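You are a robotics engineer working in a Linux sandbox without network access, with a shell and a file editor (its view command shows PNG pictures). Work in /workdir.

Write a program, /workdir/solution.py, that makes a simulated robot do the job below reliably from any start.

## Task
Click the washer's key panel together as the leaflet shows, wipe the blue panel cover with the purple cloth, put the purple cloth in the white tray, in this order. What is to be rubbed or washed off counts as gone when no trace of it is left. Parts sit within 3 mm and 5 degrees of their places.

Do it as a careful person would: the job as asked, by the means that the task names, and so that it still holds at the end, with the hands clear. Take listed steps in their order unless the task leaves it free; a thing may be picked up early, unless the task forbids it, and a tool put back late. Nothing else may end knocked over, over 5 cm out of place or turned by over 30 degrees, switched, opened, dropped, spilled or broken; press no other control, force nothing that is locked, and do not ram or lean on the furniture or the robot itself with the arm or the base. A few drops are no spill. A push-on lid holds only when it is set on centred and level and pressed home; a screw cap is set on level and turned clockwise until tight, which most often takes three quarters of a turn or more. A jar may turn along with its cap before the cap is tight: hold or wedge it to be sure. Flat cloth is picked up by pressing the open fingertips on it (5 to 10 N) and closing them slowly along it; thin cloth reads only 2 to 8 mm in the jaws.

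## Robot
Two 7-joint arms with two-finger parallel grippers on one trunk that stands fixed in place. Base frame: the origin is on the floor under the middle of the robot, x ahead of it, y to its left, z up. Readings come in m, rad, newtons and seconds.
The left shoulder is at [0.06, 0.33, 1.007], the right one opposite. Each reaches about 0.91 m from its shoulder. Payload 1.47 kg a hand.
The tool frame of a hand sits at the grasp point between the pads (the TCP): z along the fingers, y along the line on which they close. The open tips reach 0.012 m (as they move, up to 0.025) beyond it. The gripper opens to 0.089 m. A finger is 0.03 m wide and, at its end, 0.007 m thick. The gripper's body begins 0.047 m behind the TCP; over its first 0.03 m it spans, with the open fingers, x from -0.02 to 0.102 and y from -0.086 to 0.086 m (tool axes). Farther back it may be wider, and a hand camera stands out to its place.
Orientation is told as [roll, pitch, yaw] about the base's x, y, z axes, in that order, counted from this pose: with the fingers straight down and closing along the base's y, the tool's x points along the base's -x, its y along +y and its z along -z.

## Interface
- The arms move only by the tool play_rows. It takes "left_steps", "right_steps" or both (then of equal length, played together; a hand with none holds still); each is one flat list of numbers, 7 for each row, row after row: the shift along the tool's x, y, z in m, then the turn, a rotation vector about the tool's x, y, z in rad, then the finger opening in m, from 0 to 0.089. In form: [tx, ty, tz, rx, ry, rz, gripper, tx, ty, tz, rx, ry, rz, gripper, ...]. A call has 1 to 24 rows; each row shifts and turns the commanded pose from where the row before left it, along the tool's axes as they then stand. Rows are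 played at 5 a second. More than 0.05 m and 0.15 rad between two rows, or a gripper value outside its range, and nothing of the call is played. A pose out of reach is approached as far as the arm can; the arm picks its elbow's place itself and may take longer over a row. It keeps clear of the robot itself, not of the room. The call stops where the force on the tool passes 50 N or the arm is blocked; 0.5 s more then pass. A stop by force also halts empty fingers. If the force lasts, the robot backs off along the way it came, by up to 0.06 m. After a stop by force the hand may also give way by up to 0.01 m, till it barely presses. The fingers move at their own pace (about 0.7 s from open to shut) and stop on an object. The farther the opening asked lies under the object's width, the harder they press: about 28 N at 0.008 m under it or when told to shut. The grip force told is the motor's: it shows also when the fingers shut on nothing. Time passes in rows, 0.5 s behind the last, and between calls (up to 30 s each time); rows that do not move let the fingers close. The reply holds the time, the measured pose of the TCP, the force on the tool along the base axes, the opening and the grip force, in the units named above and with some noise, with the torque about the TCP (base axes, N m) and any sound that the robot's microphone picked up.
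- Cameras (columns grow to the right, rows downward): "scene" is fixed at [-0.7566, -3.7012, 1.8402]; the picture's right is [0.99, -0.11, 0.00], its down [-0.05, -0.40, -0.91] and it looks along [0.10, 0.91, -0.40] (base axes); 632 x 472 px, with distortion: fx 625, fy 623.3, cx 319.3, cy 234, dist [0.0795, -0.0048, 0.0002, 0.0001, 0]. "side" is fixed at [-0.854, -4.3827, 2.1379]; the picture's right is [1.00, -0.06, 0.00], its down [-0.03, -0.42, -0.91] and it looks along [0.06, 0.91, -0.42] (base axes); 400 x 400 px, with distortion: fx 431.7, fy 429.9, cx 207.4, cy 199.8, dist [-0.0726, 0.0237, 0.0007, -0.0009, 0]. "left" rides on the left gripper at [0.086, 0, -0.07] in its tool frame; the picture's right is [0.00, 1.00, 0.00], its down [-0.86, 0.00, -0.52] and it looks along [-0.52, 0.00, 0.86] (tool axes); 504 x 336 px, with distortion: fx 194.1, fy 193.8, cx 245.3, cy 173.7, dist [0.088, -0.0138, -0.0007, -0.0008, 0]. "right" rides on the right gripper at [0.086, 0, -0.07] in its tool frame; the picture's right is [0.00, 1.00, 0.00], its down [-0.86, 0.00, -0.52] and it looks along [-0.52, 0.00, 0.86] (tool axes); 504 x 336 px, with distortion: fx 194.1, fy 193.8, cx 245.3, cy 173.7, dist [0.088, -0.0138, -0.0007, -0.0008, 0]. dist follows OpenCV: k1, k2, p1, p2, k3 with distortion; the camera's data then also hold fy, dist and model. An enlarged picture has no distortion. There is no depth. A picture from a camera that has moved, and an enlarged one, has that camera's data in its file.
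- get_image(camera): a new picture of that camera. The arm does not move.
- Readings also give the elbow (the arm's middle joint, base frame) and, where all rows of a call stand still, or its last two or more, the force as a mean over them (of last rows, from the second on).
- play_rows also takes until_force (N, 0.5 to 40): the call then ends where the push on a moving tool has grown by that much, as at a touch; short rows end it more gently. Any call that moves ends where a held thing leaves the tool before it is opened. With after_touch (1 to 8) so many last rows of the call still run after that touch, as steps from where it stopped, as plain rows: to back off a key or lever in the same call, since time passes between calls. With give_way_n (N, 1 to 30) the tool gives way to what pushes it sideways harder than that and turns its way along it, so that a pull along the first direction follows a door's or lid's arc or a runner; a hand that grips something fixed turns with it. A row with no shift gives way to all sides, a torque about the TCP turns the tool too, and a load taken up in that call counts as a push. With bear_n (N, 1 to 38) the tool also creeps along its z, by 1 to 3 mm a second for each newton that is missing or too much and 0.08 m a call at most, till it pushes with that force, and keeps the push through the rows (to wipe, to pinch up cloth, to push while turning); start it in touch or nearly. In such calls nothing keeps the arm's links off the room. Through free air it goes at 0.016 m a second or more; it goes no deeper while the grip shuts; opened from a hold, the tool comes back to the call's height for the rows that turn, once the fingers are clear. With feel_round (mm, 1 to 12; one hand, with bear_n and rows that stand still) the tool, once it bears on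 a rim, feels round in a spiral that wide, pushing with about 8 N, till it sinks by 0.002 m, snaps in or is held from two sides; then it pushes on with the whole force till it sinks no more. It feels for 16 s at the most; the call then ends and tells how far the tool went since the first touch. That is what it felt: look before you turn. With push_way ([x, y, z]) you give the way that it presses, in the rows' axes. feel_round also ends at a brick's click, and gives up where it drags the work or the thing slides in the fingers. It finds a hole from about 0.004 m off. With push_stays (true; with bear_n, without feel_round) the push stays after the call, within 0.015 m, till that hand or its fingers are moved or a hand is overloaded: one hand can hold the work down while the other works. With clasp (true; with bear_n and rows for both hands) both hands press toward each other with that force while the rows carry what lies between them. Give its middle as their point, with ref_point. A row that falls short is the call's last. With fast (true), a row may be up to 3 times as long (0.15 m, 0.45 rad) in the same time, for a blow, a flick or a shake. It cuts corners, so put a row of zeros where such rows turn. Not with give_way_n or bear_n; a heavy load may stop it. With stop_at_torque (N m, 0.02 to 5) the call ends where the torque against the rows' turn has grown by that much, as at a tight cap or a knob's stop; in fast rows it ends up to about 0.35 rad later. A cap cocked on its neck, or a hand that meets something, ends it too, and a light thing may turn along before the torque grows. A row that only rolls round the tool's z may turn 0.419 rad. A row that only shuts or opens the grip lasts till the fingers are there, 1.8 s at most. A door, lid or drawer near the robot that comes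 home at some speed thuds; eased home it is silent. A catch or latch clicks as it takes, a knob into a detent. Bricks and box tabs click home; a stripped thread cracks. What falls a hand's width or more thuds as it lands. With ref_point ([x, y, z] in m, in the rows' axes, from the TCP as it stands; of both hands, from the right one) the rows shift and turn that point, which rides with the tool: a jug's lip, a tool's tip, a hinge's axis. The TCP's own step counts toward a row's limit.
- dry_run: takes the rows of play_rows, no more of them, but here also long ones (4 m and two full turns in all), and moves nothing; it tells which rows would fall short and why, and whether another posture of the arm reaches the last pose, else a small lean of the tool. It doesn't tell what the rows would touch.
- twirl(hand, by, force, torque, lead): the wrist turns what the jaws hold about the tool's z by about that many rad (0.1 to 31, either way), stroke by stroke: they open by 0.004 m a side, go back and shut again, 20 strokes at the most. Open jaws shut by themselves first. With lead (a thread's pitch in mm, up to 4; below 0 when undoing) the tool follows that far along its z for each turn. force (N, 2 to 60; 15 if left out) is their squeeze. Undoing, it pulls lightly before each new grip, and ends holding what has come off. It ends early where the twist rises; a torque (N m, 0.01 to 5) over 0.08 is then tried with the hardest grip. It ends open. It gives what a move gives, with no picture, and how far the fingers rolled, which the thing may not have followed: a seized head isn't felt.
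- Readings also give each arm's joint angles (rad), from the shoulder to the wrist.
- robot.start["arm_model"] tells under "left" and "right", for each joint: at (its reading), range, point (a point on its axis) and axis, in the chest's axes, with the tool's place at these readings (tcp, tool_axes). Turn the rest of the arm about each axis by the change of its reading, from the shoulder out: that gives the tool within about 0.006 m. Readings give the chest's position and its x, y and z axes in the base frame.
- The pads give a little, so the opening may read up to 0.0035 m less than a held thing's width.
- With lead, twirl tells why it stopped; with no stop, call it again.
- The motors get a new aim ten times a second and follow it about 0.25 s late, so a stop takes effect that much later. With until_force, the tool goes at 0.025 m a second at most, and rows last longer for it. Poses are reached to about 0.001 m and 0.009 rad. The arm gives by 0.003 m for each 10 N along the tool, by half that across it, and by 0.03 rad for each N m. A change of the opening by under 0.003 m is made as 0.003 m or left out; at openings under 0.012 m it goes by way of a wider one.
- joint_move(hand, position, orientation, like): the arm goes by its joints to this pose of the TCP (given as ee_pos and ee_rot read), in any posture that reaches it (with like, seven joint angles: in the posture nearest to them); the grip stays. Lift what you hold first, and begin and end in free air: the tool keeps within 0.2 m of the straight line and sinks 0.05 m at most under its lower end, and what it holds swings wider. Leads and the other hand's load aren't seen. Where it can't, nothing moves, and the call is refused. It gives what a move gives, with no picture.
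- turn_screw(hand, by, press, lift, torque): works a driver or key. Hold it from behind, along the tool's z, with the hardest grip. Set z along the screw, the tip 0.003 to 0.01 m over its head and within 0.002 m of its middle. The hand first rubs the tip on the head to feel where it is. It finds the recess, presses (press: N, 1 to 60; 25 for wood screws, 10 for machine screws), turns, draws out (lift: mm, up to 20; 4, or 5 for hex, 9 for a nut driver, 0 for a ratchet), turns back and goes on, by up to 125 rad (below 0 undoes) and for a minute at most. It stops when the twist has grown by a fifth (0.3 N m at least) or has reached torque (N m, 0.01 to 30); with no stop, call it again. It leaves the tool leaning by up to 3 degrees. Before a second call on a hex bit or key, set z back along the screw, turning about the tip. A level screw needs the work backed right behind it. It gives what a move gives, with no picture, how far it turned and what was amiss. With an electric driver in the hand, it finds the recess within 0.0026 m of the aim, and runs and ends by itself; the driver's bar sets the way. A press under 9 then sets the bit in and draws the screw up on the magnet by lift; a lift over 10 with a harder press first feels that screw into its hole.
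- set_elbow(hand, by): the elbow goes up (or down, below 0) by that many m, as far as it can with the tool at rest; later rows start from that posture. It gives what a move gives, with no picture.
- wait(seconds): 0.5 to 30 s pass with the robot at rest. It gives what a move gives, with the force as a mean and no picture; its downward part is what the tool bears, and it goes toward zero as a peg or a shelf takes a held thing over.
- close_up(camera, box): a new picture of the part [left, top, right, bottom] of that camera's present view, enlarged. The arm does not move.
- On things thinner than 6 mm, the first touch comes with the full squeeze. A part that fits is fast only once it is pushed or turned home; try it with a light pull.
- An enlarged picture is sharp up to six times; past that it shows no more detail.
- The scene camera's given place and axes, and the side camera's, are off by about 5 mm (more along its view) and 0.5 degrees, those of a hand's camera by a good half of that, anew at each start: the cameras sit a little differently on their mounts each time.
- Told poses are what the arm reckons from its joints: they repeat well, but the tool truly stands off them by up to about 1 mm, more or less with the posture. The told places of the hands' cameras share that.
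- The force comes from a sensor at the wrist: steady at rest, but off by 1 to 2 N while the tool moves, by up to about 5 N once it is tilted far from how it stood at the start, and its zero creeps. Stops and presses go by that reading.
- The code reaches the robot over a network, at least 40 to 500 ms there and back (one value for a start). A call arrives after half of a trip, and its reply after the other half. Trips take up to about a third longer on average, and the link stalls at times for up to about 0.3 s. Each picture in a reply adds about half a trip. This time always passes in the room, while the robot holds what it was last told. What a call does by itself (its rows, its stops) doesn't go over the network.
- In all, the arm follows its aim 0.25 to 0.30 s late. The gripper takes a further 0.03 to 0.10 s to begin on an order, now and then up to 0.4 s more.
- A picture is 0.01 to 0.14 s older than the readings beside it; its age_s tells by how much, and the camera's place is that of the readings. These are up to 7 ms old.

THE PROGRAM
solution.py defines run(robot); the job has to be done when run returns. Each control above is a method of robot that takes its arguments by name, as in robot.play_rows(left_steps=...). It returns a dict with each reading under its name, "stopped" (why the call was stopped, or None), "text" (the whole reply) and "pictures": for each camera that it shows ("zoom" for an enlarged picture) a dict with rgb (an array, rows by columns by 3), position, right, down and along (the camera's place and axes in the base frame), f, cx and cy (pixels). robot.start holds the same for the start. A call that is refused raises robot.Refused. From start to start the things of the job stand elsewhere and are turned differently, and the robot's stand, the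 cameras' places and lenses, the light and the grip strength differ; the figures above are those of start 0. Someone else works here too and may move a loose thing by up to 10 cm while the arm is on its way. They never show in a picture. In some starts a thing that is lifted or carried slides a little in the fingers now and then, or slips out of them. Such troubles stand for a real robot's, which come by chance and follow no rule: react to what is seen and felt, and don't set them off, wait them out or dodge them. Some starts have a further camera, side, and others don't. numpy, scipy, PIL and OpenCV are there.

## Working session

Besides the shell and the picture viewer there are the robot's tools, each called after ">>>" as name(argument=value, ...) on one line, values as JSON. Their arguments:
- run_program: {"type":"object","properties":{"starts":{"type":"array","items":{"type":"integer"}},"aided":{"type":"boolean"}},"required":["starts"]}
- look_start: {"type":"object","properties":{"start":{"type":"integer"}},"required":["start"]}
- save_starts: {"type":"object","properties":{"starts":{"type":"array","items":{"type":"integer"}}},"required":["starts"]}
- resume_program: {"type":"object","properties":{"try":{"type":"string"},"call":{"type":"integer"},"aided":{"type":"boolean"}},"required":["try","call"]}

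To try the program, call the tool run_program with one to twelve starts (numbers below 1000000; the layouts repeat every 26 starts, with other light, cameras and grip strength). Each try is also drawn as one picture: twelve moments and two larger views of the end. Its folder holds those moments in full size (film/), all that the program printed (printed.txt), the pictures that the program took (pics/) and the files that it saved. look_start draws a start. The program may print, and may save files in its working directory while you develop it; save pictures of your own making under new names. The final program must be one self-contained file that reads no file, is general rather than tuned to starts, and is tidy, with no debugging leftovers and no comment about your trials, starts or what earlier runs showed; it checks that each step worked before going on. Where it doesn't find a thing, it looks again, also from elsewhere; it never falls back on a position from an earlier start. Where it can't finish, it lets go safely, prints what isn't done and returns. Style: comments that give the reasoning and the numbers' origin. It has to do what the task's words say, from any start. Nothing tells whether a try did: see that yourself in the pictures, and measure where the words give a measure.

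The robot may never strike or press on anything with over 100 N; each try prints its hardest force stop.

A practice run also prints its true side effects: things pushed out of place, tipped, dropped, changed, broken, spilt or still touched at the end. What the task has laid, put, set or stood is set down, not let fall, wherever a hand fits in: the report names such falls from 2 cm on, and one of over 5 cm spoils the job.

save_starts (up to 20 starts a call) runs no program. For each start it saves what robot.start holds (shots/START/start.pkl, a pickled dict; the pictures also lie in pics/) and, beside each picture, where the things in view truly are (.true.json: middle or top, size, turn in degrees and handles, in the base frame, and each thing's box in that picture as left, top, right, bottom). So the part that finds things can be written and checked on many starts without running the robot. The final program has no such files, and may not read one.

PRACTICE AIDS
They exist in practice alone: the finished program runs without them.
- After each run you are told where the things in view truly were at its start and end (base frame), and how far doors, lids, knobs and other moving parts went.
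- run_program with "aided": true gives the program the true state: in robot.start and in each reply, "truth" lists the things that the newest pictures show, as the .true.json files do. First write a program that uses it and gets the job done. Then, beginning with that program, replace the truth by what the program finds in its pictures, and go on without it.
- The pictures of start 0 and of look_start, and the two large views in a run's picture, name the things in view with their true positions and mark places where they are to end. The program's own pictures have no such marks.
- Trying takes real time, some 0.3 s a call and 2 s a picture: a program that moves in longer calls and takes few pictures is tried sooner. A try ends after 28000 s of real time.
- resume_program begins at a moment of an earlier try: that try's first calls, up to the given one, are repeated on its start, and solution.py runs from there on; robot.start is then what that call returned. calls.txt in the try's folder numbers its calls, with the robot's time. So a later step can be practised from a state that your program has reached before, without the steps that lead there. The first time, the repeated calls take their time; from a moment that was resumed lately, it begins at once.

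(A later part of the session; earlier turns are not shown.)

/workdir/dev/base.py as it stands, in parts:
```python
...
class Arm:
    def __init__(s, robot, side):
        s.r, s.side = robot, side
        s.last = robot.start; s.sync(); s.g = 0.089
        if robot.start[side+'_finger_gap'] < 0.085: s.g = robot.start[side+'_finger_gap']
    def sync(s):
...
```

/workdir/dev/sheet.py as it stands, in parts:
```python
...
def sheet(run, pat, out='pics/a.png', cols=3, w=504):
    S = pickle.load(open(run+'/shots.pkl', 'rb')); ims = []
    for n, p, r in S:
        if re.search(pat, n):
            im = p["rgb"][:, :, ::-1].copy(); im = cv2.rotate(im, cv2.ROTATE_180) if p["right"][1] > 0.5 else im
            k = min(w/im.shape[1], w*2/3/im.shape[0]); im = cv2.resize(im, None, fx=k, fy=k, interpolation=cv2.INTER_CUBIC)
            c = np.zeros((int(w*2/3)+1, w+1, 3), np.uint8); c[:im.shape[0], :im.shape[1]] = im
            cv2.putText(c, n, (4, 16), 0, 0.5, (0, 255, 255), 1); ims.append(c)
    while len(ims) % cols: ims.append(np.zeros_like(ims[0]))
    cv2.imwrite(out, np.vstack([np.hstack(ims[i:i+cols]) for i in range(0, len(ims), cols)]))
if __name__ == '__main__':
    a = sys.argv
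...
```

View /workdir/pics/a.png

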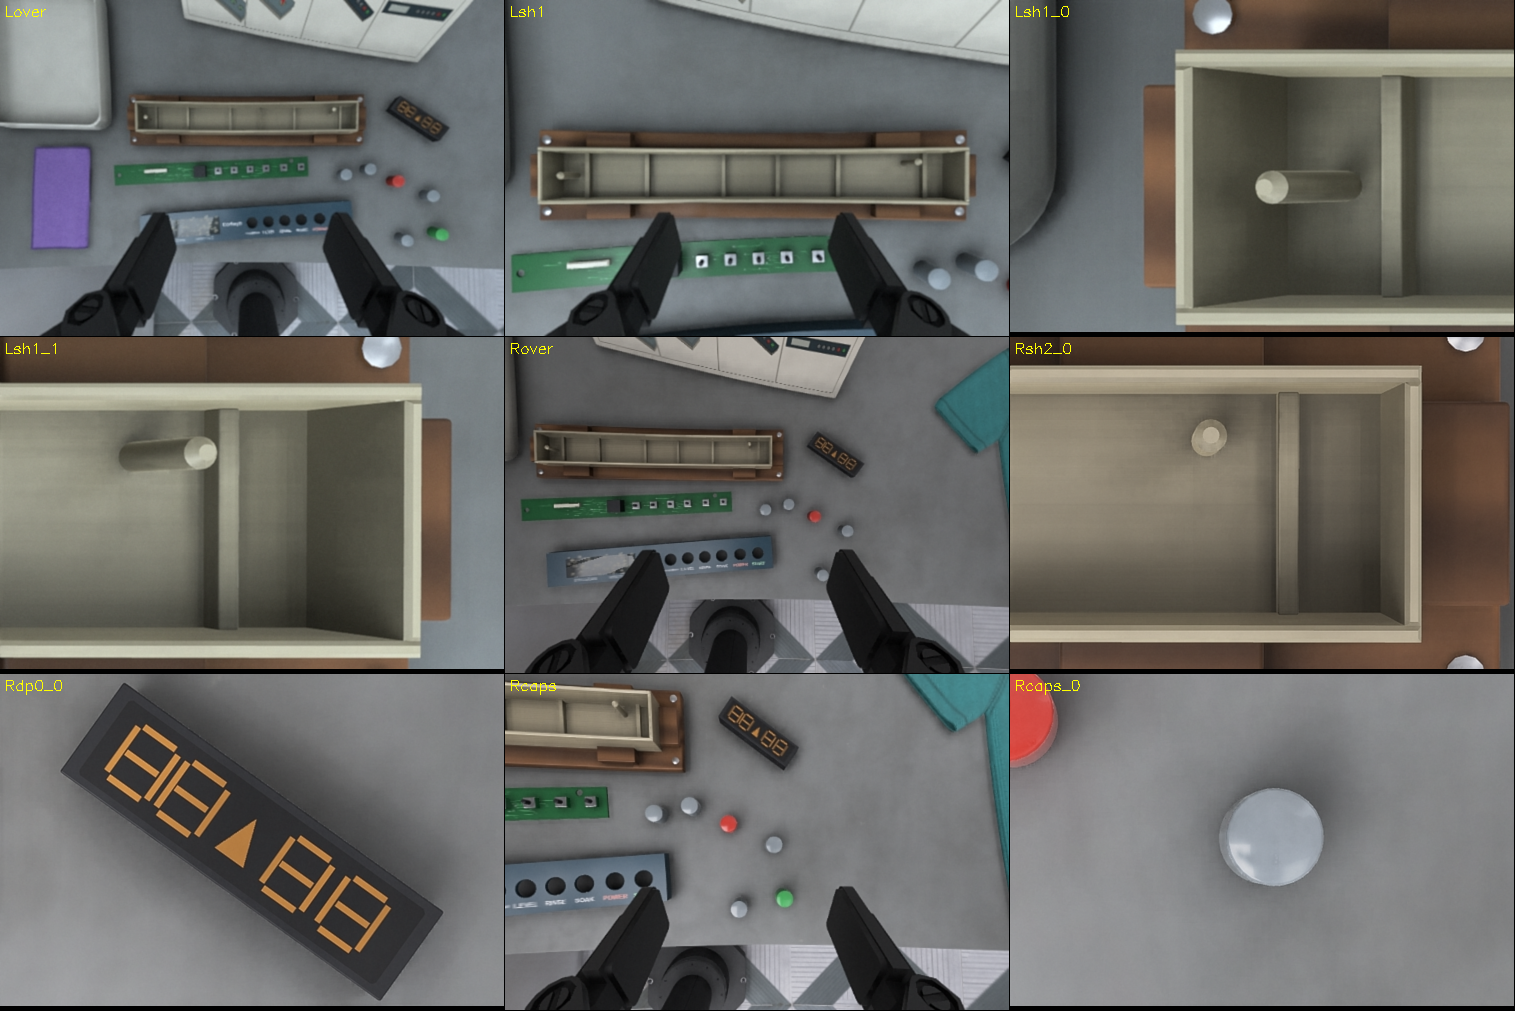

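```bash
cd /workdir; cat > dev/vis.py <<'EOF'
import numpy as np, cv2
from scipy.spatial import ConvexHull
from scipy.spatial.transform import Rotation as Rot
D = np.radians
MM = 0.001
def rv(v): return Rot.from_rotvec(v).as_matrix()
def rz(a): return rv([0, 0, a])
def unit(v): return v / np.linalg.norm(v, axis=-1, keepdims=True)
CAM_P = np.array([0.086, 0, -0.07])
CAM_R = Rot.from_matrix(np.array([[0, 1, 0], [-0.856, 0, -0.517], [-0.517, 0, 0.856]]).T).as_matrix()
def tip_reach(gap): return -0.030 + np.sqrt(0.055**2 - (gap/2 - 0.0089)**2)
CHANNELS = dict(light=(1/3, 1/3, 1/3), dark=(-1/3, -1/3, -1/3), green=(-.5, 1, -.5), ungreen=(.5, -1, .5), blue=(-1, 0, 1), unblue=(1, 0, -1),
                red=(1, -.5, -.5), beige=(0, 1, 0), orange=(1, 0, -1))
class Shot:
    def __init__(s, pic, gap, mount=np.zeros(6)):
        s.rgb = pic['rgb'].astype(np.float32); s.gap = gap
        s.f = np.array([pic['f'], pic.get('fy', pic['f'])]); s.c = np.array([pic['cx'], pic['cy']])
        s.dist = np.array(pic.get('dist', np.zeros(5)), float)
        s.toldR = Rot.from_matrix(np.column_stack([pic['right'], pic['down'], pic['along']])).as_matrix()
        s.toldp = np.array(pic['position'], float)
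        s.mount(mount); s._ch = {}
    def mount(s, m):
        s.R = s.toldR @ rv(m[3:]); s.p = s.toldp + s.toldR @ m[:3]
        s.hulls = []
        tip = tip_reach(s.gap)
        for sg in (1, -1):
            pts = [(x, sg*(s.gap/2+y), tip+z) for x in (-.016, .016) for y, z in ((-.001, .001), (.009, .001), (-.001, -.06), (.022, -.03), (.04, -.045), (.045, -.06))]
            q = ((np.array(pts) - CAM_P) @ CAM_R - m[:3]) @ rv(m[3:])
            s.hulls.append(ConvexHull(q[:, :2]/q[:, 2:]).equations)
    def rays(s, P):
        q = (P - s.p) @ s.R
        return q[..., :2]/np.maximum(q[..., 2:], 1e-3), q[..., 2]
    def project(s, P):
        xy, z = s.rays(P); x, y = xy[..., 0], xy[..., 1]
        k1, k2, p1, p2, _ = s.dist; r2 = np.minimum(x*x+y*y, 3.5); k = 1+k1*r2+k2*r2*r2
        return np.stack([x*k+2*p1*x*y+p2*(r2+2*x*x), y*k+p1*(r2+2*y*y)+2*p2*x*y], -1)*s.f + s.c
    def sees(s, P, margin=0.0, border=2):
        xy, z = s.rays(P); uv = s.project(P); h, w = s.rgb.shape[:2]
        ok = (z > 0.02) & (uv[..., 0] > border) & (uv[..., 0] < w-1-border) & (uv[..., 1] > border) & (uv[..., 1] < h-1-border)
        for e in s.hulls:
            ok &= (xy @ e[:, :2].T + e[:, 2]).max(-1) > margin/np.maximum(z, 0.02)
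        return ok
    def channel(s, name):
        if name not in s._ch: s._ch[name] = s.rgb @ np.array(CHANNELS[name], np.float32)
        return s._ch[name]
def rect(u, v, du, dv, w): return np.array([[u-du/2, v-dv/2, w], [u+du/2, v-dv/2, w], [u+du/2, v+dv/2, w], [u-du/2, v+dv/2, w]])*MM
def ring(u, v, d, w, n=32):
    a = np.arange(n)*2*np.pi/n
    return np.column_stack([u+d/2*np.cos(a), v+d/2*np.sin(a), np.full(n, w)])*MM
class Shape:
    def __init__(s, name, channel, *loops):
        s.name, s.channel, s.solid, s.V = name, channel, len(loops) > 1, np.vstack(loops)
    def contour(s, eye, step):
        V = s.V
        if s.solid:
            axis = unit(np.clip(eye, V.min(0), V.max(0)) - eye)
            a = unit(np.cross(axis, [0.31, 0.83, 0.46])); b = np.cross(a, axis)
            q = V - eye
            V = V[ConvexHull(np.column_stack([q @ a, q @ b])/(q @ axis)[:, None]).vertices]
        E = np.roll(V, -1, 0) - V; L = np.linalg.norm(E, axis=1); cum = np.r_[0, np.cumsum(L)]
        n = max(16, int(cum[-1]/step)); at = (np.arange(n)+.5)*cum[-1]/n
        i = np.searchsorted(cum, at)-1
        return V[i] + E[i]*((at-cum[i])/L[i])[:, None], E[i]/L[i][:, None]
def find_edges(shapes, R, t, shot, reach):
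    out = []
    eye = R.T @ (shot.p - t)
    for k, sh in enumerate(shapes):
        P, T = sh.contour(eye, 0.002 if np.ptp(sh.V[:, 0]) > 0.05 else 0.001)
        W = P @ R.T + t
        ok = shot.sees(W, reach*0.7, 4)
        if ok.sum() < 2: continue
        P, W, T = P[ok], W[ok], T[ok]
        uv = shot.project(W); tg = unit(shot.project(W + T @ R.T*1e-4) - uv); nm = np.column_stack([-tg[:, 1], tg[:, 0]])
        scale = shot.f[0]/shot.rays(W)[1]
        r = np.maximum(reach*scale, 2.0)
        m = int(min(np.ceil(r.max()*2), 40)); s = np.linspace(-1, 1, 2*m+1)[None]*(r[:, None])
        d = np.maximum(0.75, r[:, None]/m)
        img = shot.channel(sh.channel)
        def at(o):
            acc = 0
            for a in (-1.5, 0, 1.5):
                q = (uv[:, None] + nm[:, None]*o[..., None] + a*tg[:, None]).astype(np.float32)
                acc = acc + cv2.remap(img, q[..., 0], q[..., 1], cv2.INTER_CUBIC, borderMode=cv2.BORDER_REPLICATE)
            return acc/3
        g = at(s-d) - at(s+d)
        peak = (g[:, 1:-1] >= g[:, :-2]) & (g[:, 1:-1] >= g[:, 2:])
        j = np.argmax(np.where(peak, g[:, 1:-1]*np.exp(-0.5*(s[:, 1:-1]/r[:, None])**2), -1e3), 1)+1
        i = np.arange(len(j)); g0, g1, g2 = g[i, j-1], g[i, j], g[i, j+1]
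        off = s[i, j] + np.clip(0.5*(g0-g2)/np.minimum(g0-2*g1+g2, -1e-6), -1, 1)*r/m
        good = peak[i, j-1] & (g1 > 3)
        out.append(dict(P=P, uv=uv+nm*off[:, None], nm=nm, scale=scale, g=np.where(good, g1, 0), k=np.full(len(P), k)))
    return {key: np.concatenate([o[key] for o in out]) for key in out[0]} if out else None
class Fit: pass
def fit(shapes, R, t, shots, sigma, reaches=(5, 3, 1.5, 0.8)):
    R0, t0, x = R, t, np.zeros(6)
    def pose(x): return rv(x[3:]) @ R0, t0 + x[:3]
    prior = np.diag(1/np.array(sigma)**2)
    for reach in reaches:
        found = [(sh, find_edges(shapes, *pose(x), sh, reach*MM)) for sh in shots]
        found = [(sh, e) for sh, e in found if e is not None]
        if not found: return None
        def resid(x):
            R, t = pose(x)
            return np.concatenate([((sh.project(e['P'] @ R.T + t) - e['uv'])*e['nm']).sum(1)/e['scale'] for sh, e in found])
        g = np.concatenate([e['g'] for _, e in found]); px = 1/np.concatenate([e['scale'] for _, e in found])
        noise = np.hypot(0.25*px, 0.00005)
        for it in range(5):
            r = resid(x)
            if it % 3 == 0: J = np.column_stack([(resid(x+1e-5*d)-r)/1e-5 for d in np.eye(6)])
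            c = np.maximum(reach*MM*(0.6, 0.4, 0.3, 0.2, 0.2)[it], 1.5*noise)
            w = np.minimum(g/12, 1)/(1+(r/c)**2)**2/noise**2/4
            H = J.T @ (J*w[:, None])
            x = x - np.linalg.solve(H+prior, J.T @ (w*r) + prior @ x)
    f = Fit(); f.R, f.t = pose(x); f.H = H; f.r = resid(x); f.found = found; f.g = g
    f.good = (g > 0) & (np.abs(f.r) < np.maximum(0.0004, 0.6*px)); f.share = f.good.mean(); f.n = int(f.good.sum())
    f.k = np.concatenate([e['k'] for _, e in found]); f.P = np.concatenate([e['P'] for _, e in found])
    return f
def draw(shapes, R, t, shot, f=None, k=2):
    im = cv2.resize(shot.rgb.astype(np.uint8)[:, :, ::-1], None, fx=k, fy=k, interpolation=cv2.INTER_CUBIC)
    for sh in shapes:
        P, _ = sh.contour(R.T @ (shot.p-t), 0.002); W = P @ R.T + t
        for (u, v), ok in zip(shot.project(W), shot.sees(W)):
            if abs(u) < 2000 and abs(v) < 2000: cv2.circle(im, (int(round(((u+.5)*k-.5)*8)), int(round(((v+.5)*k-.5)*8))), 6, (0, 255, 255) if ok else (0, 0, 255), -1, cv2.LINE_AA, 3)
    return im
KEYS = (10, 40, 70, 100, 132, 164)
COVER = [Shape('out', 'blue', rect(0, 0, 381, 57, 0), rect(0, 0, 381, 57, 14))] + [Shape(f'h{i}', 'unblue', ring(u, 0, 21, 14)) for i, u in enumerate(KEYS)]
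BOARD = [Shape('out', 'green', rect(0, 0, 360, 38, 0), rect(0, 0, 360, 38, 1.6)),
         Shape('hl', 'ungreen', ring(-172, 0, 7.5, 1.6)), Shape('hr', 'ungreen', ring(148, 13, 7.5, 1.6)),
         Shape('relay', 'ungreen', rect(-22, 0, 22, 22, 1.6), rect(-22, 0, 22, 22, 12.6)),
         Shape('head', 'light', rect(-107, 5, 36, 6, 1.6), rect(-107, 5, 36, 6, 5))] + \
        [Shape(f's{i}', 'ungreen', rect(u, 0, 12, 12, 6.6)) for i, u in enumerate(KEYS)]
SHELL = [Shape('out', 'beige', rect(0, 0, 374, 50, 24)), Shape('in', 'dark', rect(0, 0, 368, 44, 22.5)),
         Shape('pl', 'light', ring(-172, 0, 6, 21)), Shape('pr', 'light', ring(148, 13, 6, 21))]
DISPLAY = [Shape('out', 'dark', rect(0, 0, 100, 28, 0), rect(0, 0, 100, 28, 12))]
EOF
cat > dev/t1.py <<'EOF'
import sys, pickle, re, time; sys.path.insert(0, 'dev')
from vis import *
def groups(run):
    G = {}
    for n, p, r in pickle.load(open(run+'/shots.pkl', 'rb')):
        G.setdefault(n.split('_')[0], []).append((p, r))
    return G
def shots(g, m=np.zeros(6)): return [Shot(p, r[r['side']+'_finger_gap'], m) for p, r in g]
def report(shapes, f, ss):
    "per shape: shift u, v and growth u, v in mm"
    out = {}
    rows = []
    for sh, e in f.found:
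        W = e['P'] @ f.R.T + f.t; uv = sh.project(W)
        J = np.column_stack([((sh.project(W+f.R[:, i]*1e-5)-uv)*e['nm']).sum(1)/1e-5/e['scale'] for i in range(3)])
        rows.append(np.column_stack([J, e['scale']]))
    return np.vstack(rows)
if __name__ == '__main__':
    G = groups('runs/006_start1'); ims = []
    free = [.01, .01, .01, .05, .05, .05]
    for n, g in G.items():
        if 'cv' in n:
            ss = shots(g); t0 = time.time()
            f = fit(COVER, rz(D(-86)), np.array([.572, .05, .74]), ss, free, (6, 4, 2, 1, .8))
            print(n, f.t.round(4), np.degrees(Rot.from_matrix(f.R).as_euler('xyz')).round(2), f.n, round(f.share, 2), round(time.time()-t0, 2))
            if n in ('Lcv0', 'Rcv3'): ims += [draw(COVER, f.R, f.t, s, k=1.3) for s in ss]
    ims = [cv2.resize(i, (655, 437)) for i in ims]
    cv2.imwrite('pics/a.png', np.vstack([np.hstack(ims[:3]), np.hstack(ims[3:])]))
EOF
python3 dev/t1.py
```

```text
Traceback (most recent call last):
  File "/workdir/dev/t1.py", line 23, in <module>
    ss = shots(g); t0 = time.time()
  File "/workdir/dev/t1.py", line 8, in shots
    def shots(g, m=np.zeros(6)): return [Shot(p, r[r['side']+'_finger_gap'], m) for p, r in g]
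                                                 ~^^^^^^^^^^^^^^^^^^^^^^^^^
KeyError: 'left_finger_gap'
```

View /workdir/pics/a.png

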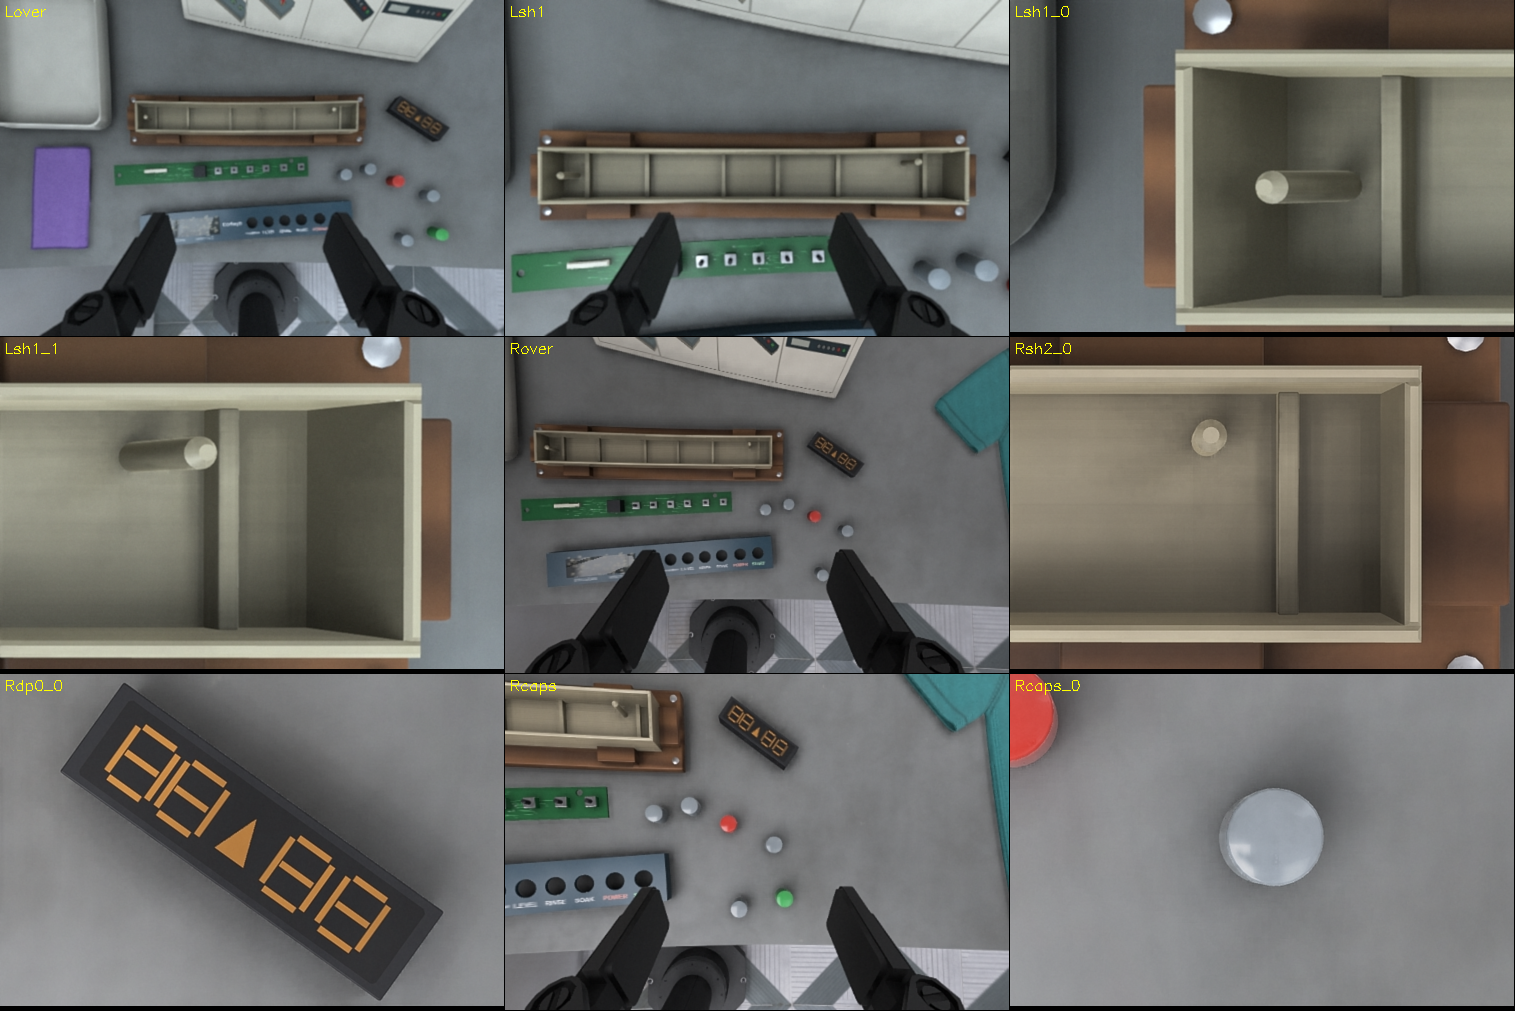

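```bash
cd /workdir; sed -i "s/r\[r\['side'\]+'_finger_gap'\]/r.get('gap', 0.0888)/" dev/t1.py; python3 dev/t1.py
```

```text
Lcv0 [0.5695 0.0466 0.7389] [ 2.000e-01  2.000e-02 -8.601e+01] 1235 0.82 0.12
Lcv1 [0.5684 0.0491 0.7393] [  2.27  -0.41 -86.09] 985 0.8 0.1
Lcv2 [0.5724 0.0472 0.7393] [ -2.02  -0.33 -85.97] 1043 0.83 0.11
Lcv3 [0.5688 0.0465 0.7393] [ 1.500e-01 -7.000e-02 -8.598e+01] 1046 0.66 0.12
Lcv4 [0.5701 0.047  0.7384] [  0.23  -0.1  -85.94] 1131 0.74 0.11
Lcv5 [0.5673 0.0478 0.7389] [  0.35  -0.39 -85.84] 1129 0.67 0.11
Lcvw [0.5699 0.0468 0.7388] [-1.100e-01  2.000e-02 -8.593e+01] 813 0.85 0.08
Rcv0 [0.5725 0.052  0.7486] [  0.18   0.24 -85.91] 1270 0.86 0.1
Rcv1 [0.5744 0.0502 0.7483] [  1.27  -0.55 -85.94] 1015 0.84 0.1
Rcv2 [0.5706 0.0502 0.7485] [ -1.36  -0.48 -85.96] 1086 0.88 0.09
Rcv3 [0.5764 0.0518 0.7475] [  0.12   0.21 -86.04] 1201 0.78 0.1
Rcv4 [0.5708 0.052  0.7486] [  0.34   0.16 -85.85] 1174 0.79 0.11
Rcv5 [0.5761 0.0497 0.7479] [  0.3    0.13 -85.98] 1118 0.69 0.1
Rcvw [0.5728 0.0522 0.7479] [ -0.14   0.3  -85.9 ] 851 0.91 0.08
```

View /workdir/pics/a.png

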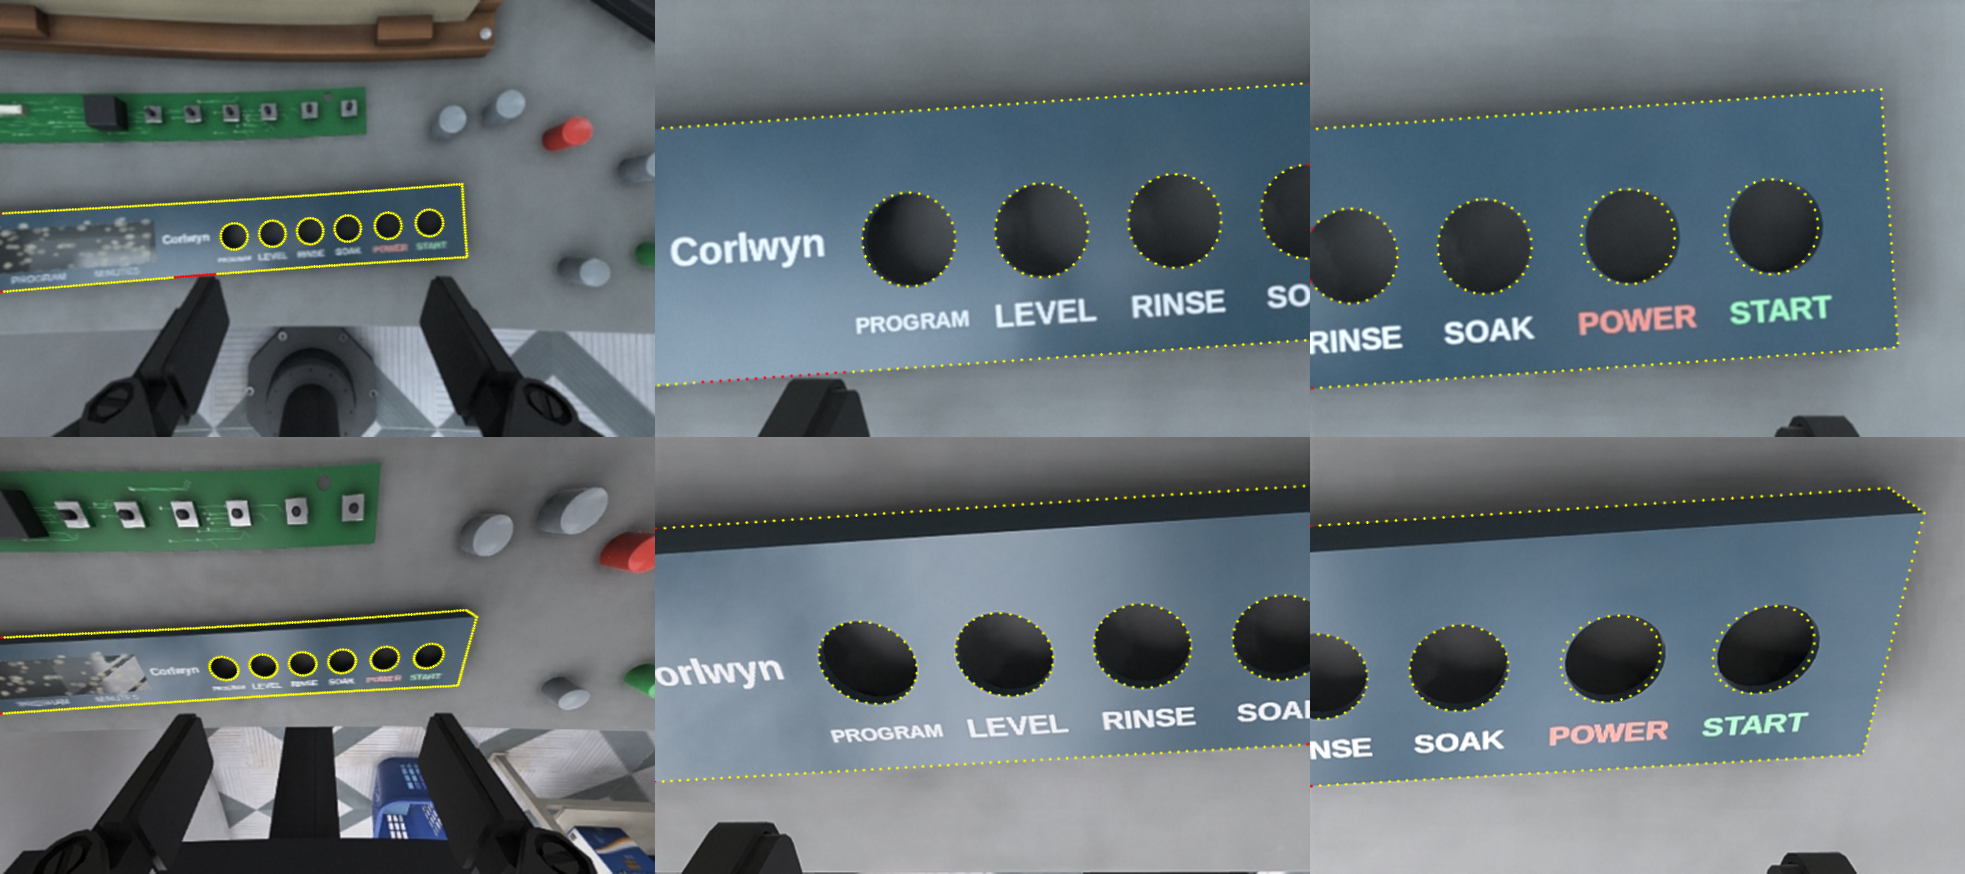

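```bash
cd /workdir; cat > dev/dims.py <<'EOF'
import sys; sys.path.insert(0, 'dev')
from t1 import *
from scipy.optimize import least_squares
def hand_eye(obs, sp=0.0004, sr=D(0.12)):
    "obs: (told camera R, p, fit with zero mount)"
    R0, t0 = obs[0][2].R, obs[0][2].t
    Ws = []
    for Rc, pc, f in obs:
        A = np.eye(6); d = f.t - (pc - Rc @ CAM_R.T @ CAM_P); A[:3, 3:] = np.array([[0, d[2], -d[1]], [-d[2], 0, d[0]], [d[1], -d[0], 0]])
        C = 9*np.linalg.inv(f.H + np.eye(6)) + A @ np.diag([sp**2]*3+[sr**2]*3) @ A.T
        Ws.append(np.linalg.cholesky(np.linalg.inv(C)).T)
    def res(x, raw=False):
        R, t = rv(x[9:]) @ R0, t0 + x[6:9]; out = []
        for (Rc, pc, f), W in zip(obs, Ws):
            B = Rc @ rv(x[3:6]).T @ Rc.T
            e = np.r_[B @ (t - pc - Rc @ x[:3]) + pc - f.t, Rot.from_matrix(B @ R @ f.R.T).as_rotvec()]
            out.append(e if raw else W @ e)
        return np.array(out) if raw else np.r_[np.concatenate(out), x[:3]/0.005, x[3:6]/D(0.6)]
    s = least_squares(res, np.zeros(12), x_scale=1e-3)
    return s.x[:6], rv(s.x[9:]) @ R0, t0 + s.x[6:9], res(s.x, True), np.sqrt(np.diag(np.linalg.inv(s.jac.T @ s.jac)))
def build(spec):
    out = []
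    for name, ch, kind, (u, v, du, dv, w), w0 in spec:
        mk = (lambda w: rect(u, v, du, dv, w)) if kind == 'rect' else (lambda w: ring(u, v, (du+dv)/2, w))
        out.append(Shape(name, ch, mk(w)) if w0 is None else Shape(name, ch, mk(w0), mk(w)))
    return out
def refine(spec, views, fixed, sigma, iters=4, first=(4, 2, 1, .8)):
    spec = [list(s) for s in spec]; poses = [(R, t) for _, R, t in views]
    for it in range(iters):
        shapes = build(spec); nS = len(spec); A = []; b = []
        for vi, (ss, _, _) in enumerate(views):
            f = fit(shapes, *poses[vi], ss, sigma, first if it == 0 else (1.5,)); poses[vi] = (f.R, f.t)
            J = report(shapes, f, ss); sc = J[:, 3]; J = J[:, :3]
            M = np.zeros((len(J), nS*5+6*len(views)))
            M[:, nS*5+6*vi:nS*5+6*vi+3] = J; M[:, nS*5+6*vi+3:nS*5+6*vi+6] = np.cross(f.P, J)
            for k, (name, ch, kind, (u, v, du, dv, w), w0) in enumerate(spec):
                m = f.k == k; P = f.P[m]/MM
                M[m, k*5:k*5+5] = np.column_stack([J[m, 0], J[m, 1], J[m, 0]*(P[:, 0]-u)/du, J[m, 1]*(P[:, 1]-v)/dv, J[m, 2]*(1 if w0 is None else (P[:, 2]-w0)/(w-w0))])
            noise = np.hypot(.25/sc, 5e-5); c = (1e-3, 6e-4, 3e-4, 3e-4, 3e-4, 3e-4)[it]
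            wt = np.sqrt(np.minimum(f.g/12, 1))/(1+(f.r/c)**2)/noise*np.where(sc > 2000, 1, 0.3)
            A.append(M*wt[:, None]); b.append(-f.r*wt)
        pr = np.r_[np.full(nS*5, 1/0.002), np.tile(1/np.array(sigma), len(views))]
        for k, s in enumerate(spec):
            for j in fixed.get(s[0], ()): pr[k*5+j] = 1e8
        x = np.linalg.lstsq(np.vstack(A+[np.diag(pr)]), np.concatenate(b+[np.zeros(len(pr))]), rcond=None)[0]
        for k, s in enumerate(spec): s[3] = tuple(np.array(s[3]) + x[k*5:k*5+5]/MM)
    for s in spec: print('  ', s[0], np.round(s[3], 2))
    return spec, poses
if __name__ == '__main__':
    np.set_printoptions(suppress=True, linewidth=150)
    G = groups('runs/006_start1'); free = [.01, .01, .01, .05, .05, .05]
    spec = [('out', 'blue', 'rect', (0, 0, 381, 57, 14), None)] + [(f'h{i}', 'unblue', 'ring', (u, 0, 21, 21, 14), None) for i, u in enumerate((10, 40, 70, 100, 133, 165))]
    names = [n for n in G if 'cv' in n]
    spec, poses = refine(spec, [(shots(G[n]), rz(D(-86)), np.array([.572, .05, .74 if n[0] == 'L' else .748])) for n in names], dict(out=(0, 1, 2, 4), **{f'h{i}': (4,) for i in range(6)}), free, first=(6, 4, 2, 1))
    mounts = {}
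    for sd in 'LR':
        obs = []
        for n, (R, t) in zip(names, poses):
            if n[0] == sd:
                ss = shots(G[n]); obs.append((ss[0].toldR, ss[0].toldp, fit(build(spec), R, t, ss, free, (1, .8))))
        m, R, t, e, sd_ = hand_eye(obs); mounts[sd] = m
        print(sd, (m[:3]/MM).round(2), np.degrees(m[3:]).round(2), t.round(4), np.degrees(Rot.from_matrix(R).as_euler('xyz')).round(2), 'sd', (sd_[:3]/MM).round(2), np.degrees(sd_[3:6]).round(2))
        print(np.c_[e[:, :3]/MM, np.degrees(e[:, 3:])].round(2))
    pickle.dump(mounts, open('dev/mounts006.pkl', 'wb'))
    print('board')
    K = (10, 40, 70, 100, 133, 165)
    spec = [('out', 'green', 'rect', (0, 0, 360, 38, 1.6), 0), ('hl', 'ungreen', 'ring', (-172, 0, 7.5, 7.5, 1.6), None), ('hr', 'ungreen', 'ring', (148, 13, 7.5, 7.5, 1.6), None),
            ('relay', 'ungreen', 'rect', (-22, 0, 22, 22, 12.6), 1.6), ('head', 'light', 'rect', (-107, 5, 36, 6, 5), 1.6)] + [(f's{i}', 'ungreen', 'rect', (u, 0, 12, 12, 6.6), None) for i, u in enumerate(K)]
    names = [n for n in G if 'bd' in n and n != 'Rbd3']
    V = [(shots(G[n], mounts[n[0]]), rz(D(-87)), np.array([.668, .113, .74])) for n in names]
    spec, poses = refine(spec, V, dict(out=(0, 1, 2, 4), hl=(4,), hr=(4,)), [.003, .003, .001, .005, .005, .02], 5)
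    for n, (R, t) in zip(names, poses): print(n, t.round(4), np.degrees(Rot.from_matrix(R).as_euler('xyz')).round(2))
    ims = [draw(build(spec), *poses[i], V[i][0][j], k=1.3) for i, j in ((0, 1), (3, 2), (2, 2))]
    print('shell')
    spec = [('out', 'beige', 'rect', (0, 0, 374, 50, 24), None), ('in', 'dark', 'rect', (0, 0, 368, 44, 22.5), None), ('pl', 'light', 'ring', (-172, 0, 6, 6, 21), None), ('pr', 'light', 'ring', (148, 13, 6, 6, 21), None)]
    names = [n for n in G if 'sh' in n]
    V = [(shots(G[n], mounts[n[0]]), rz(D(-90)), np.array([.76, .05, .752])) for n in names]
    spec, poses = refine(spec, V, dict(out=(0, 1, 2, 4)), [.003, .003, .001, .005, .005, .02], 5, (2, 1))
    for n, (R, t) in zip(names, poses): print(n, t.round(4), np.degrees(Rot.from_matrix(R).as_euler('xyz')).round(2))
    ims += [draw(build(spec), *poses[i], V[i][0][j], k=1.3) for i, j in ((0, 1), (1, 2), (3, 1))]
    ims = [cv2.resize(i, (655, 437)) for i in ims]
    cv2.imwrite('pics/a.png', np.vstack([np.hstack(ims[:3]), np.hstack(ims[3:])]))
EOF
python3 dev/dims.py
```

```text
   out [  0.     0.   381.    57.04  14.  ]
   h0 [ 9.97 -0.02 21.14 20.79 14.  ]
   h1 [39.97 -0.02 21.03 20.9  14.  ]
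   h2 [69.97 -0.03 20.92 20.95 14.  ]
   h3 [99.93 -0.04 20.88 21.04 14.  ]
   h4 [132.96  -0.03  21.01  20.94  14.  ]
   h5 [165.    -0.03  21.08  20.92  14.  ]
L [-2.43 -1.27 -1.47] [-0.08 -0.    0.1 ] [0.5706 0.049  0.7404] [ -0.12   0.02 -86.09] sd [0.45 0.45 0.71] [0.11 0.11 0.14]
[[ 0.04 -0.07 -0.09 -0.04  0.08  0.01]
 [ 0.04  0.11 -0.01 -0.02 -0.1   0.1 ]
 [-0.01  0.19  0.03 -0.02 -0.36 -0.05]
 [-0.13  0.07  0.12  0.02  0.05  0.06]
 [-0.01 -0.43 -0.03 -0.01 -0.04 -0.08]
 [ 0.21  0.3  -0.42 -0.06  0.01  0.02]
 [-0.05 -0.28  0.11  0.02 -0.14 -0.06]]
R [0.98 0.03 7.37] [-0.01  0.22  0.12] [0.5726 0.0502 0.741 ] [ -0.     0.02 -86.04] sd [0.43 0.43 0.7 ] [0.11 0.11 0.13]
[[ 0.11 -0.06  0.03 -0.01 -0.   -0.02]
 [ 0.05 -0.03  0.15 -0.   -0.11  0.04]
 [-0.    0.08  0.05  0.06 -0.51  0.01]
 [-0.01  0.18 -0.04  0.01 -0.02  0.02]
 [-0.07 -0.06 -0.21  0.01  0.24 -0.03]
 [-0.16  0.06 -0.   -0.1  -0.08  0.03]
 [ 0.07 -0.27 -0.04  0.05 -0.25 -0.03]]
board
   out [ -0.     0.   360.    37.86   1.6 ]
   hl [-171.96   -0.05    6.99    7.32    1.6 ]
   hr [149.09  12.42   7.13   7.26   1.6 ]
   relay [-22.65   0.17  21.48  21.81  14.73]
   head [-106.83    4.99   36.92    6.21    4.51]
   s0 [10.5   0.07 11.98 12.12  6.28]
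   s1 [40.39  0.06 11.99 12.02  6.77]
   s2 [70.31  0.01 12.01 11.95  6.88]
   s3 [100.16  -0.05  12.05  12.01   6.37]
   s4 [133.22  -0.06  12.06  12.06   6.  ]
   s5 [165.32  -0.05  12.06  12.04   6.32]
Lbd0 [0.667  0.1117 0.7403] [ -0.39   0.15 -87.3 ]
Lbd1 [0.6669 0.1125 0.7409] [  0.86  -0.19 -87.4 ]
Lbd2 [0.6669 0.1123 0.7408] [  0.31   0.   -87.38]
Lbd3 [0.6666 0.1116 0.7405] [  1.58  -0.1  -87.42]
Rbd1 [0.6688 0.1139 0.7414] [  0.82  -0.17 -87.34]
Rbd2 [0.6687 0.1136 0.7417] [  0.15   0.09 -87.34]
shell
   out [ -0.     0.   374.    50.13  24.  ]
   in [  0.01   0.01 367.82  43.98  23.95]
   pl [-171.93   -0.01    6.14    6.07   21.26]
   pr [148.62  12.45   5.66   6.47  21.74]
Lsh0 [0.7587 0.0478 0.7525] [ -0.31  -0.39 -90.  ]
Lsh1 [0.7584 0.0483 0.7515] [ -0.03  -0.1  -90.04]
Rsh1 [0.7604 0.05   0.7521] [  0.01  -0.09 -90.  ]
Rsh2 [0.7607 0.0495 0.7521] [ -0.23   0.01 -90.12]
```

```bash
cd /workdir; python3 - <<'EOF'
s=open('dev/vis.py').read()
i=s.index('KEYS = ')
s=s[:i]+'''KEYS = (10, 40, 70, 100, 133, 165)
COVER = [Shape('out', 'blue', rect(0, 0, 381, 57, 14))] + [Shape(f'h{i}', 'unblue', ring(u, 0, 21, 14)) for i, u in enumerate(KEYS)]
BOARD = [Shape('out', 'green', rect(0, 0, 360, 38, 0), rect(0, 0, 360, 38, 1.6)),
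         Shape('hl', 'ungreen', ring(-172, 0, 7.2, 1.6)), Shape('hr', 'ungreen', ring(149, 12.5, 7.2, 1.6)),
         Shape('relay', 'ungreen', rect(-22.6, 0, 21.6, 21.6, 1.6), rect(-22.6, 0, 21.6, 21.6, 14.6)),
         Shape('head', 'light', rect(-107, 5, 37, 6.2, 1.6), rect(-107, 5, 37, 6.2, 4.5))] + \\
        [Shape(f's{i}', 'ungreen', rect(u, 0, 12, 12, 6.6)) for i, u in enumerate(KEYS)]
SHELL = [Shape('out', 'beige', rect(0, 0, 374, 50, 24)), Shape('in', 'dark', rect(0, 0, 368, 44, 24)),
         Shape('pl', 'light', ring(-172, 0, 6, 21.3)), Shape('pr', 'light', ring(149, 12.5, 6, 21.3))]
DISPLAY = [Shape('out', 'dark', rect(0, 0, 100, 28, 0), rect(0, 0, 100, 28, 12))]
from scipy.optimize import least_squares
def hand_eye(obs, sp=0.0003, sr=D(0.1)):
    R0, t0 = obs[0][2].R, obs[0][2].t
    Ws = []
    for Rc, pc, f in obs:
        A = np.eye(6); d = f.t - (pc - Rc @ CAM_R.T @ CAM_P); A[:3, 3:] = np.array([[0, d[2], -d[1]], [-d[2], 0, d[0]], [d[1], -d[0], 0]])
        C = 9*np.linalg.inv(f.H + np.eye(6)) + A @ np.diag([sp**2]*3+[sr**2]*3) @ A.T
        Ws.append(np.linalg.cholesky(np.linalg.inv(C)).T)
    def res(x, raw=False):
        R, t = rv(x[9:]) @ R0, t0 + x[6:9]; out = []
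        for (Rc, pc, f), W in zip(obs, Ws):
            B = Rc @ rv(x[3:6]).T @ Rc.T
            e = np.r_[B @ (t - pc - Rc @ x[:3]) + pc - f.t, Rot.from_matrix(B @ R @ f.R.T).as_rotvec()]
            out.append(e if raw else W @ e)
        return np.array(out) if raw else np.r_[np.concatenate(out), x[:3]/0.005, x[3:6]/D(0.6)]
    s = least_squares(res, np.zeros(12), x_scale=1e-3)
    return s.x[:6], rv(s.x[9:]) @ R0, t0 + s.x[6:9], res(s.x, True), np.sqrt(np.diag(np.linalg.inv(s.jac.T @ s.jac)))
'''
open('dev/vis.py','w').write(s)
EOF
cat > dev/hand.py <<'EOF'
import pickle
np.set_printoptions(suppress=True, linewidth=170, precision=4)
UP = np.array([0, 0, 1.0])
def told_rot(rpy): return Rot.from_euler('xyz', rpy).as_matrix() @ np.diag([-1.0, 1.0, -1.0])
def attitude(heading=0.0, tilt=0.0): return rz(heading) @ rv([0, -tilt, 0]) @ np.diag([1.0, -1.0, -1.0])
def yaw_of(R): return np.arctan2(R[1, 0], R[0, 0])
def show(R, t): return f"{(t*1000).round(2)} {np.degrees(Rot.from_matrix(R).as_euler('xyz')).round(2)}"
SHOTS = []
def keep(name, pic, last=None):
    SHOTS.append((name, pic, last)); pickle.dump(SHOTS, open('shots.pkl', 'wb'))
class Hand:
    def __init__(s, robot, side):
        s.r, s.side, s.mount = robot, side, np.zeros(6)
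        s.read(robot.start); s.aim = 0.089 if s.gap > 0.085 else s.gap
    def read(s, r):
        s.last = r; s.p = np.array(r[s.side+'_ee_pos']); s.R = told_rot(r[s.side+'_ee_rot'])
        s.gap = r[s.side+'_finger_gap']; s.force = np.array(r[s.side+'_wrist_force']); s.torque = np.array(r[s.side+'_torque'])
        s.notes = [l for l in r['text'].split('\n') if not l.startswith(('left_', 'right_', 'chest', 'time', 'head pan')) and 'joints allow' not in l]
        return r
    def say(s, tag=''): print(f'  [{tag}] t={s.last["time"]} p={(s.p*1000).round(1)} gap={s.gap} F={s.force} T={s.torque}', s.last['stopped'], s.notes)
    def rows(s, p, R, step=0.045, ang=0.14):
        r = Rot.from_matrix(s.R.T @ R).as_rotvec(); d = np.array(p) - s.p
        n = int(max(1, np.ceil(np.linalg.norm(d)/step), np.ceil(np.linalg.norm(r)/ang)))
        return [[*((s.R @ rv(r*i/n)).T @ d/n), *(r/n), s.aim] for i in range(n)]
    def still(s, n): return [[0, 0, 0, 0, 0, 0, s.aim]]*n
    def play(s, rows, **k):
        for i in range(0, len(rows), 24):
            s.read(s.r.play_rows(**{s.side+'_steps': [float(v) for r in rows[i:i+24] for v in r]}, **k))
            if s.last['stopped']: break
        return s.last
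    def go(s, p=None, R=None, gap=None, step=0.045, **k):
        p = s.p if p is None else np.array(p); R = s.R if R is None else R; s.aim = s.aim if gap is None else gap
        s.play(s.rows(p, R, step) + ([] if k else s.still(3)), **k)
        if not k and (s.notes or np.linalg.norm(s.p-p) > 0.0015): s.say(f'go {p}')
    def grip(s, gap): s.aim = gap; s.play(s.still(3))
    def wait(s, t=0.5): s.read(s.r.wait(seconds=t))
    def turn_home(s):
        q = s.last[s.side+'_joint angles'][6]
        s.play([[0, 0, 0, 0, 0, -np.sign(q)*(1 if s.side == 'right' else -1)*np.pi/8, s.aim]]*8)
    def view(s, target, dist, heading=0.0, tilt=D(31)):
        R = attitude(heading, tilt); s.go(np.array(target) - R @ (CAM_P + dist*CAM_R[:, 2]), R)
    def look(s, name, spots=(), wide=True):
        pic = s.r.get_image(camera=s.side)['pictures'][s.side]; keep(name, pic, dict(gap=s.gap, mount=s.mount, side=s.side))
        out = [Shot(pic, s.gap, s.mount)]
        for i, (P, h) in enumerate(spots):
            u, v = out[0].project(np.array(P)); u = np.clip(u, h, 504-h); v = np.clip(v, h*2/3, 336-h*2/3)
            z = s.r.close_up(camera=s.side, box=[int(u-h), int(v-h*2/3), int(u+h), int(v+h*2/3)])['pictures']['zoom']
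            keep(f'{name}_{i}', z, dict(gap=s.gap, mount=s.mount, side=s.side)); out.append(Shot(z, s.gap, s.mount))
        return out
def truth(robot, name, r=None): return [t for t in (r or robot.start)['truth'] if t['name'] == name]
def tpose(t): return rz(D(t['yaw'])), np.array([t['centre'][0], t['centre'][1], t['foot_top_z'][0]])
def at(pose, u=0, v=0, w=0): return pose[1] + pose[0] @ np.array([u, v, w])*MM
FREE = [.01, .01, .01, .05, .05, .05]
FLAT = [.01, .01, .002, .004, .004, .05]
def pinch(R, gap, corner):
    "TCP that puts the finger's lowest edge at the given point"
    return np.array(corner) - R @ np.array([-0.015, 0, tip_reach(gap)])
EOF
cat > dev/ex4.py <<'EOF'
def run(robot):
    R = Hand(robot, 'right'); L = Hand(robot, 'left')
    L.mount = np.r_[np.array([-2.43, -1.27, -1.47])*MM, D([-0.08, 0, 0.1])]; R.mount = np.r_[np.array([0.98, 0.03, 7.37])*MM, D([-0.01, 0.22, 0.12])]
    bd = tpose(truth(robot, 'green circuit board')[0]); sh = (rz(D(-90)), np.array([.76, .05, .752]))
    L.turn_home(); R.turn_home()
    for gap in (0.0, 0.03):
        for tilt in (0, 15, 30):
            A = attitude(D(-90), D(tilt)) if False else attitude(0, D(tilt))
            L.go(pinch(A, gap, [0.52, 0.30, 0.77]), A, gap); L.go(pinch(A, gap, [0.52, 0.30, 0.746]), A)
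            p0 = L.p.copy(); L.go(L.p - UP*0.012, step=0.001, until_force=2); L.say(f'touch {gap} {tilt}'); L.wait(); L.say('w')
            print('   corner', L.p + L.R @ np.array([-0.015, 0, tip_reach(L.gap)]))
            if tilt == 0:
                L.play(L.still(3)); L.say('still'); L.go(L.p - UP*0.002); L.say('down 2'); L.play(L.still(3)); L.say('still');  L.play(L.still(3)); L.say('still')
            L.go(L.p + UP*0.03)
    L.go([0.55, 0.25, 0.85], attitude(0, D(15)), 0.089)
    L.view(at(sh, 0, 0, 24), 0.18)
    f = fit(SHELL, *sh, L.look('sh', [(at(sh, -165, 0, 24), 50), (at(sh, 160, 0, 24), 50)]), FLAT); sh = (f.R, f.t); print('shell', show(*sh), f.share)
    sh = (rz(yaw_of(f.R)), f.t)
    A = attitude(yaw_of(bd[0])+D(90), D(15))
    L.go(pinch(A, 0.03, at(bd, -22.6, -45, 70)), A, 0.03)
    f = fit(BOARD, *bd, L.look('bd', [(at(bd, -22, 0, 5), 70)]), FLAT); bd = (rz(yaw_of(f.R)), f.t); print('board', show(f.R, f.t), f.share)
    A = attitude(yaw_of(bd[0])+D(90), D(15))
    L.go(pinch(A, 0.03, at(bd, -22.6, -12.5, 25)), A)
    L.go(pinch(A, 0.03, at(bd, -22.6, -12.5, 3.6)), A, step=0.005, until_force=3); L.say('down')
    L.look('pre', [(at(bd, -22, 0, 5), 70)])
    L.grip(0); L.say('grip')
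    held = (L.R.T @ bd[0], L.R.T @ (bd[1]-L.p))
    L.go(L.p + UP*0.045, step=0.01); L.say('lift')
    def now(): return L.R @ held[0], L.p + L.R @ held[1]
    def bring(goal, **k):
        Rt = goal[0] @ held[0].T; L.go(goal[1] - Rt @ held[1], Rt, **k)
    goal = (sh[0], at(sh, 0, 0, 32))
    bring(goal, step=0.02)
    for i in range(3):
        b = now(); f = fit(BOARD, *b, L.look(f'held{i}', [(at(b, -107, 0, 2), 70), (at(b, 70, 0, 2), 70)] if i == 0 else []), FREE)
        print('expected', show(*b), 'seen', show(f.R, f.t), f.share, f.n)
        held = (L.R.T @ f.R, L.R.T @ (f.t-L.p)); bring(goal)
    L.say('hover')
    for w in (26, 22, 18, 14, 10, 8, 6, 4, 2):
        bring((sh[0], at(sh, 0, 0, w)), step=0.001, until_force=4); L.say(f'w{w}'); print('    board', show(*now()))
        if L.last['stopped']: break
    L.look('down')
    for i in range(8):
        L.go(L.p - UP*0.001); L.say('push'); print('    board', show(*now()))
        if L.force[2] > 25: break
    L.grip(0.03); L.say('open'); L.go(L.p + UP*0.05, step=0.01)
    L.go(gap=0.089); L.view(at(sh, 0, 0, 24), 0.18)
    f = fit(BOARD, sh[0], at(sh, 0, 0, 5), L.look('end', [(at(sh, -165, 0, 12), 50), (at(sh, 160, 0, 12), 50)]), FREE); print('board', show(f.R, f.t), f.share)
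EOF
cat dev/vis.py dev/hand.py dev/ex4.py > solution.py
```

```text
(no output)
```

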